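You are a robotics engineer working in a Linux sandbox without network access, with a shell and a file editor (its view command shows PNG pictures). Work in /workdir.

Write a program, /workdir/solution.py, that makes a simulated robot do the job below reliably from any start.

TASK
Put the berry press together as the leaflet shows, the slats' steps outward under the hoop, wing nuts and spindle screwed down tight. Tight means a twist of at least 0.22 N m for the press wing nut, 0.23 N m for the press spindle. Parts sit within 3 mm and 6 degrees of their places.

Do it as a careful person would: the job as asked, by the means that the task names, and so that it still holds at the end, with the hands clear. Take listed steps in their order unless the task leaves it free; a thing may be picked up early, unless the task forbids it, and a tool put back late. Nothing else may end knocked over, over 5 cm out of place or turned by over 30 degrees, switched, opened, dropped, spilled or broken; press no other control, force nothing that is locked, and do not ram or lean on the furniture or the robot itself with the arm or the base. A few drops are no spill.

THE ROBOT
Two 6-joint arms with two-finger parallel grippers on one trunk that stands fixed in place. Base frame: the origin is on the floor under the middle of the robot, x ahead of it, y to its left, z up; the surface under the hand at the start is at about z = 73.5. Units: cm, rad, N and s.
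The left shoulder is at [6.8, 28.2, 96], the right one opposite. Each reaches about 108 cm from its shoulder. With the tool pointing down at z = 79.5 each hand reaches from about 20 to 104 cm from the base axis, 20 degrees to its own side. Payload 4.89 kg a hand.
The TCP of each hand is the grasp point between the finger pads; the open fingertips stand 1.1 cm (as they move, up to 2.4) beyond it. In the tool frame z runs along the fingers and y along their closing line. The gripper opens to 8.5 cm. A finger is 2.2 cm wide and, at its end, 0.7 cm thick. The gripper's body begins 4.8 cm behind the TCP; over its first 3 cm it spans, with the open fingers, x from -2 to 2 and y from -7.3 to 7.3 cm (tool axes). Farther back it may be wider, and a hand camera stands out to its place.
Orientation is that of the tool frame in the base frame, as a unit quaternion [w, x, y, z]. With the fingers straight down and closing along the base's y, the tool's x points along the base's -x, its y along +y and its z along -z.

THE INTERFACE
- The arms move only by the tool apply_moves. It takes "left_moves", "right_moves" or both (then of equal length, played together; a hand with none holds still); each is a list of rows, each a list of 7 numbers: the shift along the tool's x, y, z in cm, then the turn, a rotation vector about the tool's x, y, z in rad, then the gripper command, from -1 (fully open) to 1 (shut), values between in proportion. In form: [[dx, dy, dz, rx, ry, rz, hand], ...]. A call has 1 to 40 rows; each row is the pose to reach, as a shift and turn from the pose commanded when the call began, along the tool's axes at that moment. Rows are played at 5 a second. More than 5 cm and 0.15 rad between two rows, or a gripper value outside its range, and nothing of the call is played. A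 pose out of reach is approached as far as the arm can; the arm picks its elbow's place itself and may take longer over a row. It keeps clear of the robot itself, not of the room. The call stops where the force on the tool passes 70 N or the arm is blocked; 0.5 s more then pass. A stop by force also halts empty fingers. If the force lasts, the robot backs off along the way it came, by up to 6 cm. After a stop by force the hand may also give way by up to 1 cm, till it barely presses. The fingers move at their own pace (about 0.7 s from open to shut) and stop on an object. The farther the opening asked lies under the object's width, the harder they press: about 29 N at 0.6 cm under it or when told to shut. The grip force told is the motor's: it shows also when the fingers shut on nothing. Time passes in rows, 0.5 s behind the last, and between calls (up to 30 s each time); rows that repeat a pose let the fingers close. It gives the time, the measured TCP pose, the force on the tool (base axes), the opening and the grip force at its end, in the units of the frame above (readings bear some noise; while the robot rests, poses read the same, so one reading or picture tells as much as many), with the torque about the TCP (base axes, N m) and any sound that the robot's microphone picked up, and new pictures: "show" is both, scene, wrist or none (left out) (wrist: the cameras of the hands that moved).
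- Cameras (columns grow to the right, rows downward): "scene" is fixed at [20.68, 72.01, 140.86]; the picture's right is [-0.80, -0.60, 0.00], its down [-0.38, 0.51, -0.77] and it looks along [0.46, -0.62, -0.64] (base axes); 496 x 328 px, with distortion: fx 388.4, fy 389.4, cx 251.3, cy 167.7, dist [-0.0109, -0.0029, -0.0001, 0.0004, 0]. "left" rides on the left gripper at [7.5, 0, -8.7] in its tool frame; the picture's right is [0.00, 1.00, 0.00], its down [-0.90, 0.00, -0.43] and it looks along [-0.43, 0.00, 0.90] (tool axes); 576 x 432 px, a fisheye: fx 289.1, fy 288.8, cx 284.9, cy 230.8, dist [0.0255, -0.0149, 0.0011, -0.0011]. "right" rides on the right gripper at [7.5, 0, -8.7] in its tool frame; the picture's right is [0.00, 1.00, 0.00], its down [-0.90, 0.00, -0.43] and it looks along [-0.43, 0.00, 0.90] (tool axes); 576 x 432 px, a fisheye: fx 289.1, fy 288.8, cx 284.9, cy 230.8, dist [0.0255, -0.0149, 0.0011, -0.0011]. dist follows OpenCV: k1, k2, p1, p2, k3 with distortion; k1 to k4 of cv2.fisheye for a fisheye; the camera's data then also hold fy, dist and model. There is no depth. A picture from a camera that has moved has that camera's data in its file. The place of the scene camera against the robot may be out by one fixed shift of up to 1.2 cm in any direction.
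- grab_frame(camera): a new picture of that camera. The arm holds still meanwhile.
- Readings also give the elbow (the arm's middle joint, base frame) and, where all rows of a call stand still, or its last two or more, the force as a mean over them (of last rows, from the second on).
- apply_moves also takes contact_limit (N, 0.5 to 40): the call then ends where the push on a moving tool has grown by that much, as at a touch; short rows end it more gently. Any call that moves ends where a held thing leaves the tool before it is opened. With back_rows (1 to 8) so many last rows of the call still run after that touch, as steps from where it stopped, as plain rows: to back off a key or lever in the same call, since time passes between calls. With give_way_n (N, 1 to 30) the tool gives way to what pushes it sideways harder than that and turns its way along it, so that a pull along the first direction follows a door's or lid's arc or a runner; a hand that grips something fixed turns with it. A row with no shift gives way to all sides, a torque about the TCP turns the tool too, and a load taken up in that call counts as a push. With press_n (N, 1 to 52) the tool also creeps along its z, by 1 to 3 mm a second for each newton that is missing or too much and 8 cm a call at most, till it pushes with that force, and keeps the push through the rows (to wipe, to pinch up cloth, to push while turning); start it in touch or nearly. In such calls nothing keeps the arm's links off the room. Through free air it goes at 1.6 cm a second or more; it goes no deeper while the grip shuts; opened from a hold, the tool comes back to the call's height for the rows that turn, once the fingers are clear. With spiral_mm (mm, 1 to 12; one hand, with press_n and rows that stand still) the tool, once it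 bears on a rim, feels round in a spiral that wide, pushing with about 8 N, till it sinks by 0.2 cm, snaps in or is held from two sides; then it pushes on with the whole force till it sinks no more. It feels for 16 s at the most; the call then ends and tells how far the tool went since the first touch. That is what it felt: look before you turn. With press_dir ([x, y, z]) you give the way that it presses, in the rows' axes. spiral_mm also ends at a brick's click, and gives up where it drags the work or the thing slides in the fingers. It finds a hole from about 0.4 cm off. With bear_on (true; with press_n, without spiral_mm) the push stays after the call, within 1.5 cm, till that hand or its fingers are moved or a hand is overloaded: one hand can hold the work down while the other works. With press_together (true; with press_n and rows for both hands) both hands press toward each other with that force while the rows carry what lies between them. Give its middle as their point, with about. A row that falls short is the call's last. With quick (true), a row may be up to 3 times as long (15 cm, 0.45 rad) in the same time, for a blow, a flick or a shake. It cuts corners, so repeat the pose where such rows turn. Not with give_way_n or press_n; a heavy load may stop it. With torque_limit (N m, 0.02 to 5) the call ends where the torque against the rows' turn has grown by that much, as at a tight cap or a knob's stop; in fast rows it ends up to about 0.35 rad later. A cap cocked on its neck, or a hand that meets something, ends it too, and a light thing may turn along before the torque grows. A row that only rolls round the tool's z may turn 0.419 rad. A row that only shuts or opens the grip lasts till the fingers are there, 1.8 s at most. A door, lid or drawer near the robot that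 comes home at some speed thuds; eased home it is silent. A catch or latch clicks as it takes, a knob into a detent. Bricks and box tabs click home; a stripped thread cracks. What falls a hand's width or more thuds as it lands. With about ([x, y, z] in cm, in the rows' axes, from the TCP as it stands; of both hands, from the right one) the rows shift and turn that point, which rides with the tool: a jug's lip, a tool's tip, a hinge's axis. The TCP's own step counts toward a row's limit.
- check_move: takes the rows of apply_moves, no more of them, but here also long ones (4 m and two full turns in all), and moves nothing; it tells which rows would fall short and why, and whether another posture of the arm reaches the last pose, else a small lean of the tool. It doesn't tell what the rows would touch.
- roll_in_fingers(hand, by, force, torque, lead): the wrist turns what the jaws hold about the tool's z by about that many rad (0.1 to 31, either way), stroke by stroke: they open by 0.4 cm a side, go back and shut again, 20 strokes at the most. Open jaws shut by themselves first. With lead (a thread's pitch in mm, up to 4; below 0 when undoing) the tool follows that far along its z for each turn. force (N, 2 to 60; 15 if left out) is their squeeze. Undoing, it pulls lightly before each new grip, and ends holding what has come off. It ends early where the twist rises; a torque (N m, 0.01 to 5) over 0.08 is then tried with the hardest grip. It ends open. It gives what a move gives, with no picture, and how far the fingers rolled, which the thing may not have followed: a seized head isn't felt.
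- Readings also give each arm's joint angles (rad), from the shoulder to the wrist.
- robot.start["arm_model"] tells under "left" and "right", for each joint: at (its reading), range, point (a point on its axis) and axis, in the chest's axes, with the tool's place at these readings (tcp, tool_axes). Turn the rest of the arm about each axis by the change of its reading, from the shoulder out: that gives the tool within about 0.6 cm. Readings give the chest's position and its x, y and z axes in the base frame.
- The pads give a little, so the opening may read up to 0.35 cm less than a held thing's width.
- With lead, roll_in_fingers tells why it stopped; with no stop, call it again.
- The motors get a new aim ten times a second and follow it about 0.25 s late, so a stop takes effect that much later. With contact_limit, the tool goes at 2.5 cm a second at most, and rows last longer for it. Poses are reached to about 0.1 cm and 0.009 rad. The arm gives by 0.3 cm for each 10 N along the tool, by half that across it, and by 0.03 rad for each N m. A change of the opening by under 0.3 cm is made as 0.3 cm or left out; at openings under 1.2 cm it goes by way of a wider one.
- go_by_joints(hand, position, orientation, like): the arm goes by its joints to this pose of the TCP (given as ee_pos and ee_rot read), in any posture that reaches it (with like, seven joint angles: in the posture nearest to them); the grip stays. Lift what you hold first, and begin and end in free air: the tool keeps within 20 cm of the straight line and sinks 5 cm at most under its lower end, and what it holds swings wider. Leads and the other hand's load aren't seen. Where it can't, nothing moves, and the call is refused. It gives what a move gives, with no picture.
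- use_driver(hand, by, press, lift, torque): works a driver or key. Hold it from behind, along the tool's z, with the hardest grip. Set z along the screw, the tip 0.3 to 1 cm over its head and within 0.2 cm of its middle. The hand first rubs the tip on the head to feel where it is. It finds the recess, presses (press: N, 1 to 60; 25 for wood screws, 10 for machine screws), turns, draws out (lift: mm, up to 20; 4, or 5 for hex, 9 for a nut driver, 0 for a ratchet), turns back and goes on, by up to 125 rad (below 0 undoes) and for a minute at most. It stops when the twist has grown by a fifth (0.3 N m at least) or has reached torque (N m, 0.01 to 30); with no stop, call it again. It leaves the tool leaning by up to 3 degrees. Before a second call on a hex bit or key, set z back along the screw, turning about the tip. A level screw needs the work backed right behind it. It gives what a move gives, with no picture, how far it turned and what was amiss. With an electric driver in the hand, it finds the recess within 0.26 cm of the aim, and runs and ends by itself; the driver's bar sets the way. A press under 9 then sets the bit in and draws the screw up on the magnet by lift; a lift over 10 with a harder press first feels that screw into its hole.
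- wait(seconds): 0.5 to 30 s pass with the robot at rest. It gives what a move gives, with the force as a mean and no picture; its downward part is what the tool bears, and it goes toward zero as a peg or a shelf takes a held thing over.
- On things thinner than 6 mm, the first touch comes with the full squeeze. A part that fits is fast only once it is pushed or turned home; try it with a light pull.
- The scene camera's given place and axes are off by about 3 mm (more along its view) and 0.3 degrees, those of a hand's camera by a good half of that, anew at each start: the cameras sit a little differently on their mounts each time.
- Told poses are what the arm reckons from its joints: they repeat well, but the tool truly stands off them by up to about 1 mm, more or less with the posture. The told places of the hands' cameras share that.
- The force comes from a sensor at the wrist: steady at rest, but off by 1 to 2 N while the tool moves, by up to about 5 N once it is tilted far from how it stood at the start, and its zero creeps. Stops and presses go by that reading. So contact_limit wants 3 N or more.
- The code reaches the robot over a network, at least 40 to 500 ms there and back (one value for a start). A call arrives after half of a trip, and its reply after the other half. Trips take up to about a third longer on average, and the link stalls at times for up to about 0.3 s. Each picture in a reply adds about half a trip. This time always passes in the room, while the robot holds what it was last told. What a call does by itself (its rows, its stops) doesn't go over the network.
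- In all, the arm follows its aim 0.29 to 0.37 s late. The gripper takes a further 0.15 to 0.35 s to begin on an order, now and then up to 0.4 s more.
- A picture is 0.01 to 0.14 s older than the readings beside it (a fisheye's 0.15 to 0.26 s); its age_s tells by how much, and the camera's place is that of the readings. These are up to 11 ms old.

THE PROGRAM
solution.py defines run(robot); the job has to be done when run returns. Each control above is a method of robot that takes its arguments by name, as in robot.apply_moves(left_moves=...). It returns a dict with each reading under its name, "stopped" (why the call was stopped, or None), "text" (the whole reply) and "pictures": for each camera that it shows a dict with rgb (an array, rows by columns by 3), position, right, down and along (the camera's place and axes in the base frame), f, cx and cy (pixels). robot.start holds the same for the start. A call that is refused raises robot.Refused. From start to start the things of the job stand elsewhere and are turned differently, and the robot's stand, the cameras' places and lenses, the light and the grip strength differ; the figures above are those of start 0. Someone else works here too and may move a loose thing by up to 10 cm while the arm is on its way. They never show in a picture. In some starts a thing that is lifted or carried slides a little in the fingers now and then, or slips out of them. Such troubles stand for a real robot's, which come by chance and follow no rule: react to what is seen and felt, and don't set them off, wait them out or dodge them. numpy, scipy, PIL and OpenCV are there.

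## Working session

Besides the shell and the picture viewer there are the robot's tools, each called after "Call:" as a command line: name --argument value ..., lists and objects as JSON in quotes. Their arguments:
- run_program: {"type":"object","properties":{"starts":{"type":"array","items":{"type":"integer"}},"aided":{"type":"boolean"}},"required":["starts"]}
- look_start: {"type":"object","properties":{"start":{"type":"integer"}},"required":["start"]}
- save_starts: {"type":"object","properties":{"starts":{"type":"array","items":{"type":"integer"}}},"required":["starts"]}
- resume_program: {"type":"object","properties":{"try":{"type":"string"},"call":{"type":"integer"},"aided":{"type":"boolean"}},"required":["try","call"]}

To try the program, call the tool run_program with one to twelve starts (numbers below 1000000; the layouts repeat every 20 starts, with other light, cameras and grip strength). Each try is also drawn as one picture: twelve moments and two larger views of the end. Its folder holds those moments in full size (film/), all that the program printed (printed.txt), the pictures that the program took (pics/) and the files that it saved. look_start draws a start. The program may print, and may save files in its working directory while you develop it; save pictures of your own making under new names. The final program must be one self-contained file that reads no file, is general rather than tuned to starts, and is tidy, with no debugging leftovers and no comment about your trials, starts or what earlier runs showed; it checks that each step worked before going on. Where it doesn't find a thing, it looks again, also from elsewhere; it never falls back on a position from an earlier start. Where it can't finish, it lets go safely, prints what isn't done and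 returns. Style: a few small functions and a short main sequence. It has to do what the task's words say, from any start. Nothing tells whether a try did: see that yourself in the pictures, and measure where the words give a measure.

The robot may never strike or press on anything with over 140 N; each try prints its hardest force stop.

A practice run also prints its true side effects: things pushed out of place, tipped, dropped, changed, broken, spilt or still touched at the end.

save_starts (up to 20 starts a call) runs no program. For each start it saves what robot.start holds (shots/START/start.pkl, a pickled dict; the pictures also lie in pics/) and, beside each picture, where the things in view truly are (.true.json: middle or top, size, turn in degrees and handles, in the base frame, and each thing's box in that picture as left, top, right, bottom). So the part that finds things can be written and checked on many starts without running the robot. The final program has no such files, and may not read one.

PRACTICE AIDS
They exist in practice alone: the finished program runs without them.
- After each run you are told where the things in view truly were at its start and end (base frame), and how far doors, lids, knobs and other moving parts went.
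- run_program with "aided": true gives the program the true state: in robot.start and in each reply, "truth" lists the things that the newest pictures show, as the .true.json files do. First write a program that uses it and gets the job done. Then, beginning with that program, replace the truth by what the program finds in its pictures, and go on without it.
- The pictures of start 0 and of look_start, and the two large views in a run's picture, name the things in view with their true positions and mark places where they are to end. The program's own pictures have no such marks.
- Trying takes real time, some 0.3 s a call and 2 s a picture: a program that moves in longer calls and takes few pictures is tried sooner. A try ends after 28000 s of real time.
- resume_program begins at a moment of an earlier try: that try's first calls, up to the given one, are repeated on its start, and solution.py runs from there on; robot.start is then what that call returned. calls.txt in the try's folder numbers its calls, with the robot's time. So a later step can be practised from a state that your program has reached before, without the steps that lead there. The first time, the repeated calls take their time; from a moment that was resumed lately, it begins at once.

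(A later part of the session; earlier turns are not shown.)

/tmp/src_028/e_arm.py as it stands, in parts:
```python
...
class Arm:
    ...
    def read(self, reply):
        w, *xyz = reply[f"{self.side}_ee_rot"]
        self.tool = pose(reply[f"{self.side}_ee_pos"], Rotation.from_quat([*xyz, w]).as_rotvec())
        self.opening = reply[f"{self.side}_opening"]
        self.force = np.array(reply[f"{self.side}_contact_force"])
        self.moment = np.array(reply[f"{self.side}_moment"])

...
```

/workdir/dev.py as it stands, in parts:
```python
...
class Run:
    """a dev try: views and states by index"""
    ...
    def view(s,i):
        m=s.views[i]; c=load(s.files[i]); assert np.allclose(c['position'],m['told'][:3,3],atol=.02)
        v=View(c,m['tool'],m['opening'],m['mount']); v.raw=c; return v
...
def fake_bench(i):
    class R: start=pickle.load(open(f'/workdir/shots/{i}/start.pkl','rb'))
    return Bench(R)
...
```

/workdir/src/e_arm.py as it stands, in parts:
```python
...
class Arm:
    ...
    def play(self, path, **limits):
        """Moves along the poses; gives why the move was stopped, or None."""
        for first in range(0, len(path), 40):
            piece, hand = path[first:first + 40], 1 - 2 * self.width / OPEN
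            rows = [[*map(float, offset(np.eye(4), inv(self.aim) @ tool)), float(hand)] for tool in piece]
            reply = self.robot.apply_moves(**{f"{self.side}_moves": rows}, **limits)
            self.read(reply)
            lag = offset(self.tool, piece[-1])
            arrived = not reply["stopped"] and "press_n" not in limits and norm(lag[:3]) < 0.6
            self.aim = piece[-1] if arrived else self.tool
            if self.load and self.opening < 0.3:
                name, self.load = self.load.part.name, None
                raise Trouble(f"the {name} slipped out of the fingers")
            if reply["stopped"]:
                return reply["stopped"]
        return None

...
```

```bash
cd /workdir && f(){ awk -v a=$2 -v b=$3 '{n=substr($1,2)+0; if(n>=a&&n<=b) print}' runs/$1/calls_log.txt | sed 's/apply_moves //; s/, /,/g' | cut -c1-150; }; f 036_start19 546 574; echo; f 036_start7 858 883; echo; f 036_start9 494 521
```

```text
c546 t1220.2 right n6 {'contact_limit': 6} p[72.27,-9.86,95.8] q1.075 f[-0.8,1.3,0.7] m[-0.19,-0.1,0.02] o3.43 g0.0 
c547 t1222.1 right n3 {} p[72.31,-9.85,95.82] q1.075 f[0.6,1.7,0.4] m[-0.15,-0.12,0.01] o1.61 g42.6 
c548 t1223.3 right n13 {'contact_limit': 4} p[72.31,-9.85,95.82] q1.075 f[-0.6,1.2,1.1] m[-0.14,-0.12,0.02] o1.61 g42.9 stopped in row 3 (right hand):
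c549 t1225.0 right n4 {'press_n': 4,'torque_limit': 0.15} p[72.35,-9.86,95.81] q1.566 f[1.7,-0.1,4.1] m[-0.13,-0.02,0.07] o1.61 g42.8 
c550 t1227.9 right n3 {} p[72.35,-9.86,95.8] q1.566 f[-0.5,0.4,0.1] m[-0.05,-0.05,0.01] o8.01 g0.0 
c551 t1229.1 right n1 {} p[72.1,-9.88,95.71] q1.567 f[-0.3,1.0,0.0] m[-0.13,-0.03,0.01] o8.01 g0.1 
c552 t1231.6 right n8 {} p[72.1,-9.88,95.7] q-1.574 f[-0.8,0.2,0.2] m[-0.02,-0.11,0.0] o8.01 g0.0 
c553 t1233.9 right n3 {} p[72.28,-9.83,95.73] q-1.573 f[5.5,2.4,0.1] m[0.01,-0.3,0.01] o1.61 g42.5 
c554 t1237.6 right n8 {'torque_limit': 0.12} p[72.31,-9.88,95.46] q1.567 f[6.5,2.3,1.5] m[-0.19,-0.16,0.06] o1.61 g42.7 
c555 t1240.2 right n3 {} p[72.31,-9.88,95.45] q1.567 f[0.0,0.7,0.1] m[-0.1,0.01,0.02] o8.03 g0.0 
c556 t1241.3 right n1 {} p[72.11,-9.8,95.45] q1.578 f[-0.8,0.9,0.0] m[-0.12,-0.1,0.02] o8.03 g0.1 
c557 t1243.8 right n8 {} p[72.09,-9.84,95.47] q-1.569 f[0.5,0.6,0.0] m[-0.08,0.09,0.02] o8.03 g0.0 
c558 t1246.1 right n3 {} p[72.26,-9.77,95.48] q-1.566 f[6.1,2.8,-0.5] m[-0.11,-0.05,0.02] o1.61 g42.6 
c559 t1250.2 right n8 {'torque_limit': 0.12} p[72.29,-9.93,95.24] q1.571 f[4.0,0.0,2.4] m[-0.22,-0.29,0.05] o1.61 g42.5 
c560 t1252.9 right n3 {} p[72.29,-9.93,95.23] q1.573 f[-0.7,0.7,0.9] m[-0.11,-0.08,0.01] o8.01 g0.1 
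c561 t1254.0 right n1 {} p[72.06,-9.78,95.12] q1.571 f[-0.2,0.8,0.7] m[-0.11,-0.02,0.01] o8.01 g0.0 
c562 t1256.5 right n8 {} p[72.08,-9.76,95.16] q-1.567 f[0.0,0.0,0.2] m[-0.01,0.0,0.01] o8.01 g0.1 
c563 t1259.0 right n3 {} p[72.25,-9.68,95.17] q-1.564 f[5.0,3.0,0.0] m[-0.09,-0.01,0.02] o1.61 g42.6 
c564 t1262.3 right n8 {'torque_limit': 0.12} p[72.29,-10.04,94.92] q1.571 f[4.5,-5.8,2.0] m[-0.18,-0.22,0.07] o1.61 g42.9 
c565 t1265.2 right n3 {} p[72.28,-10.03,94.92] q1.573 f[-0.6,0.8,0.5] m[-0.12,-0.07,0.01] o8.07 g0.1 
c566 t1266.3 right n1 {} p[72.15,-9.67,94.96] q1.578 f[-0.7,0.9,0.2] m[-0.13,-0.08,0.02] o8.07 g0.1 
c567 t1268.7 right n8 {} p[72.15,-9.67,94.9] q-1.573 f[-0.2,0.5,0.0] m[-0.08,-0.01,0.01] o8.07 g0.1 
c568 t1271.2 right n3 {} p[72.22,-9.62,94.9] q-1.569 f[2.4,2.1,0.3] m[-0.16,-0.11,0.01] o1.61 g43.0 
c569 t1274.9 right n8 {'torque_limit': 0.12} p[72.2,-10.08,94.68] q1.566 f[0.9,-10.6,2.3] m[-0.26,-0.18,0.08] o1.61 g42.0 
c570 t1277.6 right n3 {} p[72.23,-9.99,94.65] q1.567 f[0.0,0.9,0.0] m[-0.15,0.01,0.01] o8.07 g0.1 
c571 t1278.7 right n1 {} p[72.22,-9.64,94.52] q1.569 f[0.2,-0.1,0.2] m[0.0,0.03,0.01] o8.07 g0.0 
c572 t1281.2 right n8 {} p[72.21,-9.65,94.55] q-1.574 f[0.3,0.5,0.0] m[-0.08,0.07,0.01] o8.07 g0.1 
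c573 t1283.4 right n3 {} p[72.05,-9.67,94.54] q-1.573 f[-4.4,-1.2,0.8] m[-0.07,0.14,0.01] o1.61 g42.9 
c574 t1286.7 right n8 {'torque_limit': 0.12} p[72.01,-9.92,94.31] q1.571 f[-6.8,-8.5,1.3] m[-0.22,0.09,0.1] o1.61 g43.0 

c858 t2189.8 left n3 {} p[72.3,-3.46,95.95] q-0.34 f[-0.7,0.2,0.9] m[0.03,-0.13,0.03] o1.58 g19.5 
c859 t2190.9 left n13 {'contact_limit': 4} p[72.3,-3.46,95.95] q-0.34 f[-0.7,0.2,0.7] m[0.03,-0.14,0.03] o1.58 g20.1 stopped in row 3 (left hand): the
c860 t2193.3 left n9 {'press_n': 4,'torque_limit': 0.15} p[72.44,-3.49,95.86] q-1.567 f[-0.3,2.6,2.7] m[0.01,-0.14,0.07] o1.55 g20.5 
c861 t2195.3 left n3 {} p[72.39,-3.57,95.73] q-1.571 f[-0.8,0.1,-0.1] m[0.0,-0.1,0.02] o8.06 g0.1 
c862 t2196.2 left n1 {} p[72.2,-3.49,95.8] q-1.571 f[0.0,0.1,0.3] m[0.0,0.0,0.02] o8.06 g0.0 
c863 t2198.4 left n8 {} p[72.18,-3.5,95.8] q1.576 f[-0.9,0.3,0.2] m[-0.04,-0.11,0.01] o8.06 g0.1 
c864 t2200.6 left n3 {} p[72.36,-3.6,95.82] q1.573 f[5.2,-2.7,0.8] m[0.08,-0.05,0.01] o1.55 g20.0 
c865 t2203.3 left n8 {'torque_limit': 0.12} p[72.4,-3.53,95.56] q-1.567 f[4.5,-0.7,0.3] m[0.04,-0.27,0.07] o1.55 g19.5 
c866 t2205.9 left n3 {} p[72.41,-3.54,95.57] q-1.573 f[-0.8,-0.7,0.2] m[0.09,-0.1,0.02] o8.03 g0.0 
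c867 t2206.8 left n1 {} p[72.03,-3.5,95.43] q-1.574 f[-1.2,0.1,0.1] m[0.01,-0.16,0.02] o8.03 g0.1 
c868 t2209.0 left n8 {} p[72.06,-3.51,95.39] q1.578 f[0.5,-0.1,0.4] m[0.02,0.08,0.02] o8.03 g0.1 
c869 t2211.2 left n3 {} p[72.25,-3.63,95.42] q1.574 f[6.1,-4.6,0.3] m[0.0,-0.14,0.02] o1.55 g19.7 
c870 t2214.7 left n8 {'torque_limit': 0.12} p[72.29,-3.46,95.17] q-1.564 f[7.1,1.2,1.8] m[0.04,-0.19,0.07] o1.55 g19.5 
c871 t2217.6 left n3 {} p[72.38,-3.46,95.15] q-1.564 f[-0.5,0.2,0.4] m[-0.03,-0.07,0.02] o8.03 g0.1 
c872 t2218.6 left n1 {} p[72.02,-3.69,95.22] q-1.569 f[-0.2,-0.1,0.2] m[0.02,-0.01,0.0] o8.03 g0.0 
c873 t2220.8 left n8 {} p[71.98,-3.66,95.2] q1.576 f[-0.7,-0.2,0.7] m[0.03,-0.09,0.02] o8.03 g0.0 
c874 t2223.2 left n3 {} p[72.16,-3.78,95.23] q1.573 f[6.1,-4.3,0.6] m[-0.08,-0.14,0.04] o1.55 g19.5 
c875 t2225.9 left n8 {'torque_limit': 0.12} p[72.28,-3.34,94.99] q-1.571 f[7.4,5.4,1.3] m[0.04,-0.38,0.08] o1.58 g19.6 
c876 t2229.0 left n3 {} p[72.42,-3.35,94.96] q-1.571 f[-0.4,0.1,0.1] m[-0.02,-0.04,0.01] o8.06 g0.1 
c877 t2229.9 left n1 {} p[71.96,-3.72,94.87] q-1.578 f[-0.6,0.2,0.5] m[-0.01,-0.07,0.01] o8.06 g0.1 
c878 t2232.1 left n8 {} p[71.89,-3.76,94.78] q1.571 f[-0.5,-0.5,1.1] m[0.09,-0.07,0.01] o8.06 g0.1 
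c879 t2234.8 left n3 {} p[72.09,-3.89,94.87] q1.569 f[6.4,-5.1,0.7] m[-0.01,-0.1,0.03] o1.55 g20.7 
c880 t2238.2 left n8 {'torque_limit': 0.12} p[72.26,-3.42,94.59] q-1.571 f[7.5,8.3,2.1] m[-0.01,-0.38,0.09] o1.58 g19.8 
c881 t2241.1 left n3 {} p[72.38,-3.41,94.55] q-1.573 f[-0.4,-0.6,0.1] m[0.08,-0.05,0.02] o8.03 g0.0 
c882 t2242.0 left n1 {} p[71.9,-3.77,94.55] q-1.569 f[-0.7,-0.1,-0.1] m[0.03,-0.07,0.01] o8.03 g0.0 
c883 t2247.3 left n23 {} p[46.23,46.35,105.85] q-0.454 f[-0.9,-0.1,0.2] m[0.02,-0.12,0.02] o8.03 g0.1 

c494 t1301.1 right n10 {'contact_limit': 4} p[57.96,1.06,92.21] q-2.7 f[-0.3,-0.5,1.5] m[0.12,0.09,0.03] o1.75 g38.7 stopped in row 6 (right hand): th
c495 t1308.1 right n30 {'press_n': 4,'torque_limit': 0.15} p[57.9,1.12,92.12] q1.564 f[-2.0,2.3,2.9] m[0.08,-0.05,0.03] o1.68 g39.1 
c496 t1310.7 right n3 {} p[57.9,1.12,92.12] q1.566 f[-1.1,-0.6,0.1] m[0.08,-0.13,-0.02] o5.28 g0.1 
c497 t1311.9 right n1 {} p[57.98,0.91,92.01] q1.566 f[0.0,-0.1,0.5] m[-0.03,0.02,0.0] o5.28 g0.0 
c498 t1314.6 right n8 {} p[57.98,0.92,91.94] q-1.578 f[0.0,0.0,0.3] m[-0.03,0.02,-0.02] o5.28 g0.0 
c499 t1316.8 right n3 {} p[57.99,0.92,91.93] q-1.578 f[0.4,0.1,0.4] m[0.03,0.0,-0.02] o1.68 g38.9 
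c500 t1319.8 right n8 {'torque_limit': 0.12} p[57.89,1.14,91.87] q1.566 f[-1.0,4.7,0.4] m[0.29,0.08,0.01] o1.68 g38.6 
c501 t1322.2 right n3 {} p[57.89,1.15,91.87] q1.571 f[0.0,-0.9,0.8] m[0.12,0.01,-0.02] o5.28 g0.0 
c502 t1323.4 right n1 {} p[58.04,0.86,92.07] q1.569 f[-0.6,-1.0,-0.1] m[0.13,-0.06,-0.01] o5.28 g0.0 
c503 t1326.0 right n8 {} p[58.04,0.87,92.08] q-1.576 f[-0.3,-0.4,-0.4] m[0.03,-0.02,-0.04] o5.28 g0.1 
c504 t1328.4 right n3 {} p[58.03,0.86,92.08] q-1.576 f[-0.7,-1.0,-0.7] m[0.06,-0.01,-0.04] o1.68 g38.1 
c505 t1331.9 right n8 {'torque_limit': 0.12} p[57.92,1.19,92.01] q1.564 f[-0.6,8.3,1.0] m[0.18,0.22,0.04] o1.68 g38.9 
c506 t1334.5 right n3 {} p[57.92,1.2,92.01] q1.571 f[0.2,-0.8,1.0] m[0.09,0.03,-0.01] o5.28 g0.0 
c507 t1335.7 right n1 {} p[58.01,0.72,91.98] q1.567 f[-0.1,-0.3,-0.3] m[0.02,0.0,0.0] o5.28 g0.0 
c508 t1338.3 right n8 {} p[58.02,0.72,92.0] q-1.578 f[-0.5,-0.2,0.2] m[0.02,-0.06,-0.02] o5.28 g0.1 
c509 t1340.5 right n3 {} p[58.09,0.76,92.06] q-1.576 f[1.0,2.0,1.2] m[0.01,-0.16,-0.01] o1.68 g38.7 
c510 t1344.3 right n8 {'torque_limit': 0.12} p[57.99,1.12,92.0] q1.566 f[0.1,11.9,-0.1] m[0.21,-0.09,0.01] o1.68 g38.6 
c511 t1347.4 right n3 {} p[58.0,1.14,91.99] q1.573 f[-0.3,-0.2,0.5] m[0.04,-0.05,-0.04] o5.28 g0.1 
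c512 t1348.6 right n1 {} p[58.0,0.8,91.88] q1.562 f[-0.1,0.0,0.6] m[-0.02,0.01,0.0] o5.28 g0.1 
c513 t1351.2 right n8 {} p[57.99,0.85,91.89] q-1.574 f[0.0,-0.7,-0.5] m[0.07,0.03,-0.02] o5.28 g0.0 
c514 t1353.5 right n3 {} p[58.03,0.9,91.94] q-1.574 f[1.8,2.2,0.3] m[-0.01,-0.04,-0.02] o1.68 g38.5 
c515 t1356.2 right n8 {'torque_limit': 0.12} p[58.04,0.89,91.86] q1.557 f[2.8,1.6,-0.1] m[0.18,0.02,0.02] o1.65 g38.5 
c516 t1358.6 right n3 {} p[58.04,0.89,91.86] q1.56 f[0.2,-1.1,0.2] m[0.15,0.05,-0.01] o5.28 g0.0 
c517 t1359.7 right n1 {} p[57.89,1.17,91.86] q1.562 f[1.0,-1.2,0.1] m[0.15,0.14,-0.01] o5.28 g0.1 
c518 t1362.3 right n8 {} p[57.87,1.21,91.87] q-1.581 f[0.0,-0.9,0.1] m[0.09,0.01,-0.01] o5.28 g0.1 
c519 t1364.7 right n3 {} p[57.87,1.21,91.88] q-1.581 f[0.1,-0.5,0.2] m[0.05,0.06,-0.01] o1.68 g39.3 
c520 t1367.3 right n8 {'torque_limit': 0.12} p[57.97,0.76,91.83] q1.567 f[0.5,-13.1,1.5] m[-0.22,0.05,0.04] o1.68 g38.7 
c521 t1369.9 right n3 {} p[58.02,0.84,91.8] q1.574 f[-0.1,-0.1,1.1] m[-0.01,0.01,-0.03] o5.28 g0.1 
```

```bash
cd /workdir && sed -n 140,152p runs/036_start9/log.txt | cut -c1-170; sed -n 160,200p runs/036_start9/log.txt | grep -v placed | cut -c1-170; echo; sed -n 403,412p runs/036_start7/log.txt | cut -c1-170; grep -n "sight slat" runs/036_start7/log.txt | sed -n 9,40p | cut -c1-140
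```

```text
c211 v71 survey wing nut [0.74, 0.72, 0.27, 0.21]
c211 v71 survey slat [0.39, 0.31, 0.27]
c211 v71 strays slat [0.41, 0.39, 0.31, 0.3, 0.27, 0.26]
c211 v71 at slat [-0.19 17.96 -0.]r[176.4 0.2 -0.] 0.41
c211 v71 survey spindle's cup [0.77, 0.31, 0.28]
c211 v71 PLAN slat 0.46 True left [0. 0. 8.15]r[-90. 0. 180.] 1.10
c216 v73 sight slat left [57.83 11.02 74.23]r[174.4 0.2 -0.1] [-0.02 0.82 0.]d[0.1 0. -1.3] 0.43
c219 v73 gripped [0.02 -0. 0.1]d[-0.1 -0.3 0.7] 1.16 [0.2 1.4 1.2]
c221 v74 slip? [-0.13 0.01 -0.03]d[-0.1 0.6 -0.] 0.52
c221 v74 held [0. 0.01 -0.]d[-0. 0. 0.] 0.49 1.16
c223 v75 slip? [-0.15 0.05 0.08]d[-0.3 1.4 0.] 0.50
c223 v75 held [-0.15 0.05 0.08]d[-0.3 1.4 0.] 0.50 1.12
c223 v75 base [-0.02 -0.07 -0.]d[0. -0. -0.4] 0.79
c230 v76 TROUBLE the slat does not go all the way down
c230 v76 set down slat 0.00 [42.74 -15.64 74.23]r[-135.5 0. 0.]
c232 v76 lowered [0. 0.06 0.05]d[-0.3 -0.1 -0.2] [-0.2 -0.1 0.5] [0.03 -0.04 -0.01]
c241 v79 base [0.05 0.1 0.]d[-0. -0. 0.6] 0.75
c255 v85 survey beam [0.73, 0.23]
c255 v85 survey hoop [0.64]
c255 v85 survey plunger [0.83]
c255 v85 survey pillar [0.85, 0.84]
c255 v85 survey spindle [0.59]
c255 v85 survey wing nut [0.71, 0.68, 0.23]
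c255 v85 survey slat [0.71, 0.31, 0.27]
c255 v85 survey spindle's cup [0.74, 0.32, 0.0]
c255 v85 PLAN slat 0.41 True left [0. 0. 8.15]r[-90. 0. 180.] 1.10
c260 v87 sight slat left [42.27 -15.12 74.26]r[-135.9 -0. -0.1] [-0. -0.05 0.]d[0.1 -0.1 -0.1] 0.64
c263 v87 gripped [0.01 0.03 -0.05]d[-0.1 0.2 0.3] 1.09 [0.3 0.2 -0.3]
c265 v88 slip? [-0.08 0. -0.08]d[-0. -0.3 -0.] 0.76
c265 v88 held [-0. 0. -0.]d[-0. -0. -0.] 0.70 1.09
c267 v89 slip? [-0.11 0.02 -0.06]d[-0.1 -0.2 0.] 0.72
c267 v89 held [-0.11 0.02 -0.06]d[-0.1 -0.2 0.] 0.72 1.09
c267 v89 base [-0.03 -0.04 0.]d[0. -0. -0.4] 0.77
c267 v89 miss [-0.02 0.06 -12.5]d[-0. 0.2 -0.5] lag [-0.04 0.01 -0.01]d[0.2 -0.1 0.1]
c269 v90 base [0.01 -0.03 0.]d[0. 0. -0.1] 0.71
c269 v90 miss [0.02 -0. -0.01]d[-0. 0.2 -0.1] lag [-0.03 -0.02 0.01]d[0. -0.2 0.]
c271 v90 lowered [-0.04 -0.06 0.78]d[-0.1 -0.1 0.1] [0.2 -1.4 -0.5] [-0.06 0.02 0.]
c272 v90 lowered [-0.07 -0.07 0.01]d[-0.1 0.3 0.1] [0.2 -0.8 0.4] [-0.02 -0.01 0.]
c275 v91 base [0.01 -0.02 -0.]d[0. 0. 0.] 0.72
c275 v91 PLAN hoop 0.48 True left [6.9 -0. 2.6]r[180. 0. 180.] 1.20
c279 v93 sight hoop left [47.4 26.91 74.97]r[-58.6 -3.3 -2.4] [0.02 -0.04 0.07]d[0.2 -0.1 -0.] 0.54
c282 v93 gripped [0.02 0.15 0.09]d[0.1 -0.3 0.1] 1.19 [0.5 0.7 0.5]
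c284 v94 slip? [-0.13 -0.01 0.01]d[0. -0.3 -0.1] 0.48
c284 v94 held [-0.13 -0.01 0.01]d[0. -0.3 -0.1] 0.48 1.19

c550 v193 base [0.01 0. -0.]d[0. -0. 0.2] 0.72
c550 v193 miss [-0.04 0. -0.4]d[-0.2 0. 0.3] lag [0.03 -0.01 0.05]d[0.2 -0. -0.2]
c552 v194 base [-0.03 -0.04 -0.]d[0. 0. 0.] 0.68
c552 v194 miss [-0.1 -0.02 -0.04]d[-0.2 0. 0.3] lag [0.07 -0.03 0.04]d[0.2 -0. -0.3]
c554 v194 lowered [0.08 0.01 3.1]d[0.2 -0. -0.3] [-0.1 -0.4 -1.] [0.04 0.03 0.01]
c555 v194 lowered [0.09 -0.01 2.08]d[0.2 -0. -0.3] [0. -0.3 0.5] [0.02 0.03 -0.02]
c556 v194 lowered [0.1 -0.01 2.06]d[0.1 -0.2 -0.2] [-0.3 0.2 0.5] [0.05 0.02 0.]
c557 v194 lowered [0.14 -0.05 1.97]d[-0.2 -0.4 0.1] [0.2 -0.6 -1.] [0.06 0.04 -0.01]
c557 v194 TROUBLE the beam does not go all the way down
c557 v194 set down beam 0.05 [57.45 4.43 74.19]r[-89.9 0. 0.]
146:c212 v74 sight slat left [70.61 11.86 75.62]r[-76.8 89.2 -171.2] [0.68 -8.42 0.24]d[-11.7 -1.6 -179.5] 0.42
148:c216 v76 sight slat left [70.62 11.86 76.01]r[12.7 83.6 -81.6] [0.02 0. 0.4]d[2.1 -6.1 -0.1] 0.57
173:c247 v87 sight slat left [68.95 20.32 75.07]r[175.2 86.5 -96.] [-0.15 8.46 0.39]d[176.3 4.5 -6.8] 0.72
175:c251 v89 sight slat left [69.18 11.92 75.03]r[-12. 88.6 -103.5] [0.23 -8.39 -0.04]d[-3.4 0. -179.7] 0.58
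177:c255 v91 sight slat left [68.94 20.29 74.81]r[67.5 -84.6 23.8] [-0.24 8.37 -0.21]d[175.3 4.4 -1.3] 0.63
179:c259 v93 sight slat left [69.15 11.8 74.85]r[79.2 88.1 -12.2] [0.2 -8.49 0.04]d[-173.1 -4.1 2.7] 0.63
181:c263 v95 sight slat left [69.15 11.82 74.94]r[-32.4 -86.2 -56.2] [0. 0.03 0.08]d[4.2 -176.3 -6.1] 0.60
183:c267 v97 sight slat left [68.94 20.32 75.01]r[176.9 84.8 -94.5] [-0.22 8.49 0.08]d[177.8 4.5 -13.1] 0.72
206:c293 v108 sight slat left [68.95 20.33 75.22]r[156.8 85.3 -114.6] [-0.15 8.38 0.66]d[173.2 5.4 -7.9] 0.75
208:c297 v110 sight slat left [69.19 11.84 74.79]r[92. 88.6 0.6] [0.24 -8.49 -0.43]d[-6.9 5.2 -179.8] 0.62
210:c301 v112 sight slat left [68.94 20.33 74.98]r[-177.3 85.9 -88.7] [-0.25 8.49 0.19]d[-6.4 2. -179.9] 0.76
212:c305 v114 sight slat left [69.16 11.9 75.]r[-2.2 87.9 -93.6] [0.22 -8.43 0.02]d[-3.1 -0.4 -180.] 0.54
214:c309 v116 sight slat left [68.96 20.31 74.92]r[70. -85.3 21.4] [-0.2 8.42 -0.08]d[175.7 4.4 0.6] 0.64
216:c313 v118 sight slat left [69.14 11.79 74.83]r[95.6 88.1 4.2] [0.18 -8.52 -0.09]d[-173.7 -4.2 2.8] 0.63
239:c339 v129 sight slat left [69. 20.29 74.99]r[132. -85.3 -40.7] [-0.11 8.47 0.26]d[-3. -0.6 179.9] 0.65
241:c343 v131 sight slat left [69.12 11.83 74.91]r[-46.4 -86. -42.2] [0.12 -8.47 -0.08]d[0.6 -0.9 -179.9] 0.56
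243:c347 v133 sight slat left [69.15 11.83 75.02]r[-7.6 -84. -81.] [0.04 0. 0.11]d[-2.1 3.1 0.2] 0.69
250:c361 v136 sight slat right [57.46 -11.33 74.19]r[130.4 -0.4 -0.] [-0. 0.24 0.]d[0.3 0.3 -4.8] 0.10
273:c385 v147 sight slat right [63.08 -18.52 74.83]r[81.5 87. -48.] [0.06 0.03 0.07]d[5.4 -3.6 -0.1] 0.81
298:c415 v158 sight slat right [62.49 -17.6 74.78]r[84.9 86.7 -47.7] [0.05 0.04 0.05]d[5.1 -3.7 0.1] 0.76
305:c429 v161 sight slat left [57.28 4.29 74.2]r[47.2 -0.1 0.] [-0.17 -0.13 0.]d[0.1 -0. 2.2] 0.68
```

```bash
cd /workdir && cat > /tmp/t.py <<'E'
exec(open('dev.py').read())
from PIL import Image
def crop(R,i,box=(138,110,438,410)): return np.array(Image.fromarray(np.clip(R.view(i).rgb,0,255).astype(np.uint8)).crop(box).resize((400,400),Image.BICUBIC))
R=Run('runs/036_start9'); Q=Run('runs/036_start7')
ims=[crop(R,i) for i in (72,73,74,76)]+[crop(Q,i) for i in (73,75,76,87)]
Image.fromarray(np.vstack([np.hstack(ims[:4]),np.hstack(ims[4:])])).save('/tmp/a.png')
E
python3 - < /tmp/t.py
```

```text
(no output)
```

View /tmp/a.png

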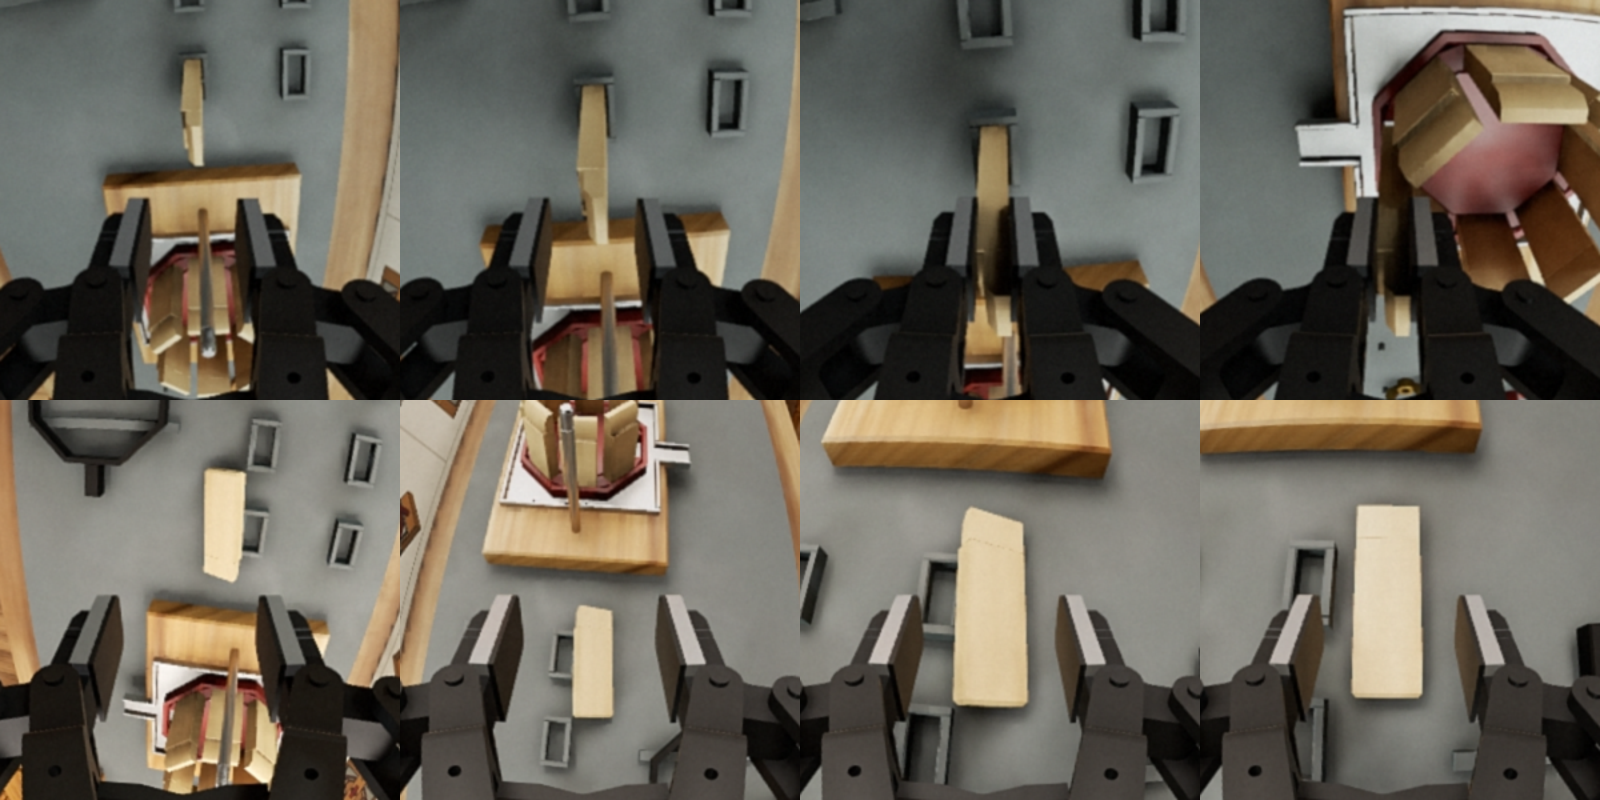

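```bash
cd /workdir && f(){ awk -v a=$2 -v b=$3 '{n=substr($1,2)+0; if(n>=a&&n<=b) print}' runs/$1/calls_log.txt | sed 's/apply_moves //; s/, /,/g' | cut -c1-150; }; f 036_start6 494 502; cat > /tmp/t.py <<'E'
exec(open('dev.py').read())
from PIL import Image
b=fake_bench(6)
print([ (a.shoulder,a.sidestep) for a in b.arms])
ims=[np.array(Image.open(glob.glob(f'shots/{i}/pics/*scene.png')[0]).convert('RGB').resize((372,246))) for i in range(20)]
Image.fromarray(np.vstack([np.hstack(ims[k:k+5]) for k in range(0,20,5)])).save('/tmp/a.png')
E
python3 - < /tmp/t.py
```

```text
c494 t1041.3 right n3 {} p[57.92,-0.29,91.6] q1.127 f[-0.6,0.3,-0.4] m[-0.02,-0.08,0.03] o2.59 g0.0 
c495 t1043.1 right n5 {} p[57.9,-0.22,96.11] q1.129 f[-0.3,0.1,0.2] m[-0.01,-0.07,0.0] o2.59 g0.2 
c497 t1051.8 right n18 {} p[46.26,-46.22,106.01] q-0.447 f[-0.1,0.0,-0.1] m[0.02,-0.03,0.02] o2.59 g0.0 
c498 t1059.3 left n34 {} p[58.4,-32.25,95.75] q-2.302 f[-2.2,5.1,-1.9] m[-0.46,-0.38,-0.58] o4.28 g0.0 
c500 t1061.5 left n6 {} p[57.82,-34.4,81.98] q-2.351 f[-1.8,5.2,-1.8] m[-0.47,-0.33,-0.59] o4.28 g0.1 
c502 t1063.1 left n1 {} p[57.88,-34.63,81.01] q-2.36 f[-1.5,5.0,-1.5] m[-0.47,-0.29,-0.56] o4.28 g0.0 
[(array([ 6.  , 42.02, 96.  ]), np.float64(-13.398453)), (array([  6.  , -41.98,  96.  ]), np.float64(13.413378000000002))]
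```

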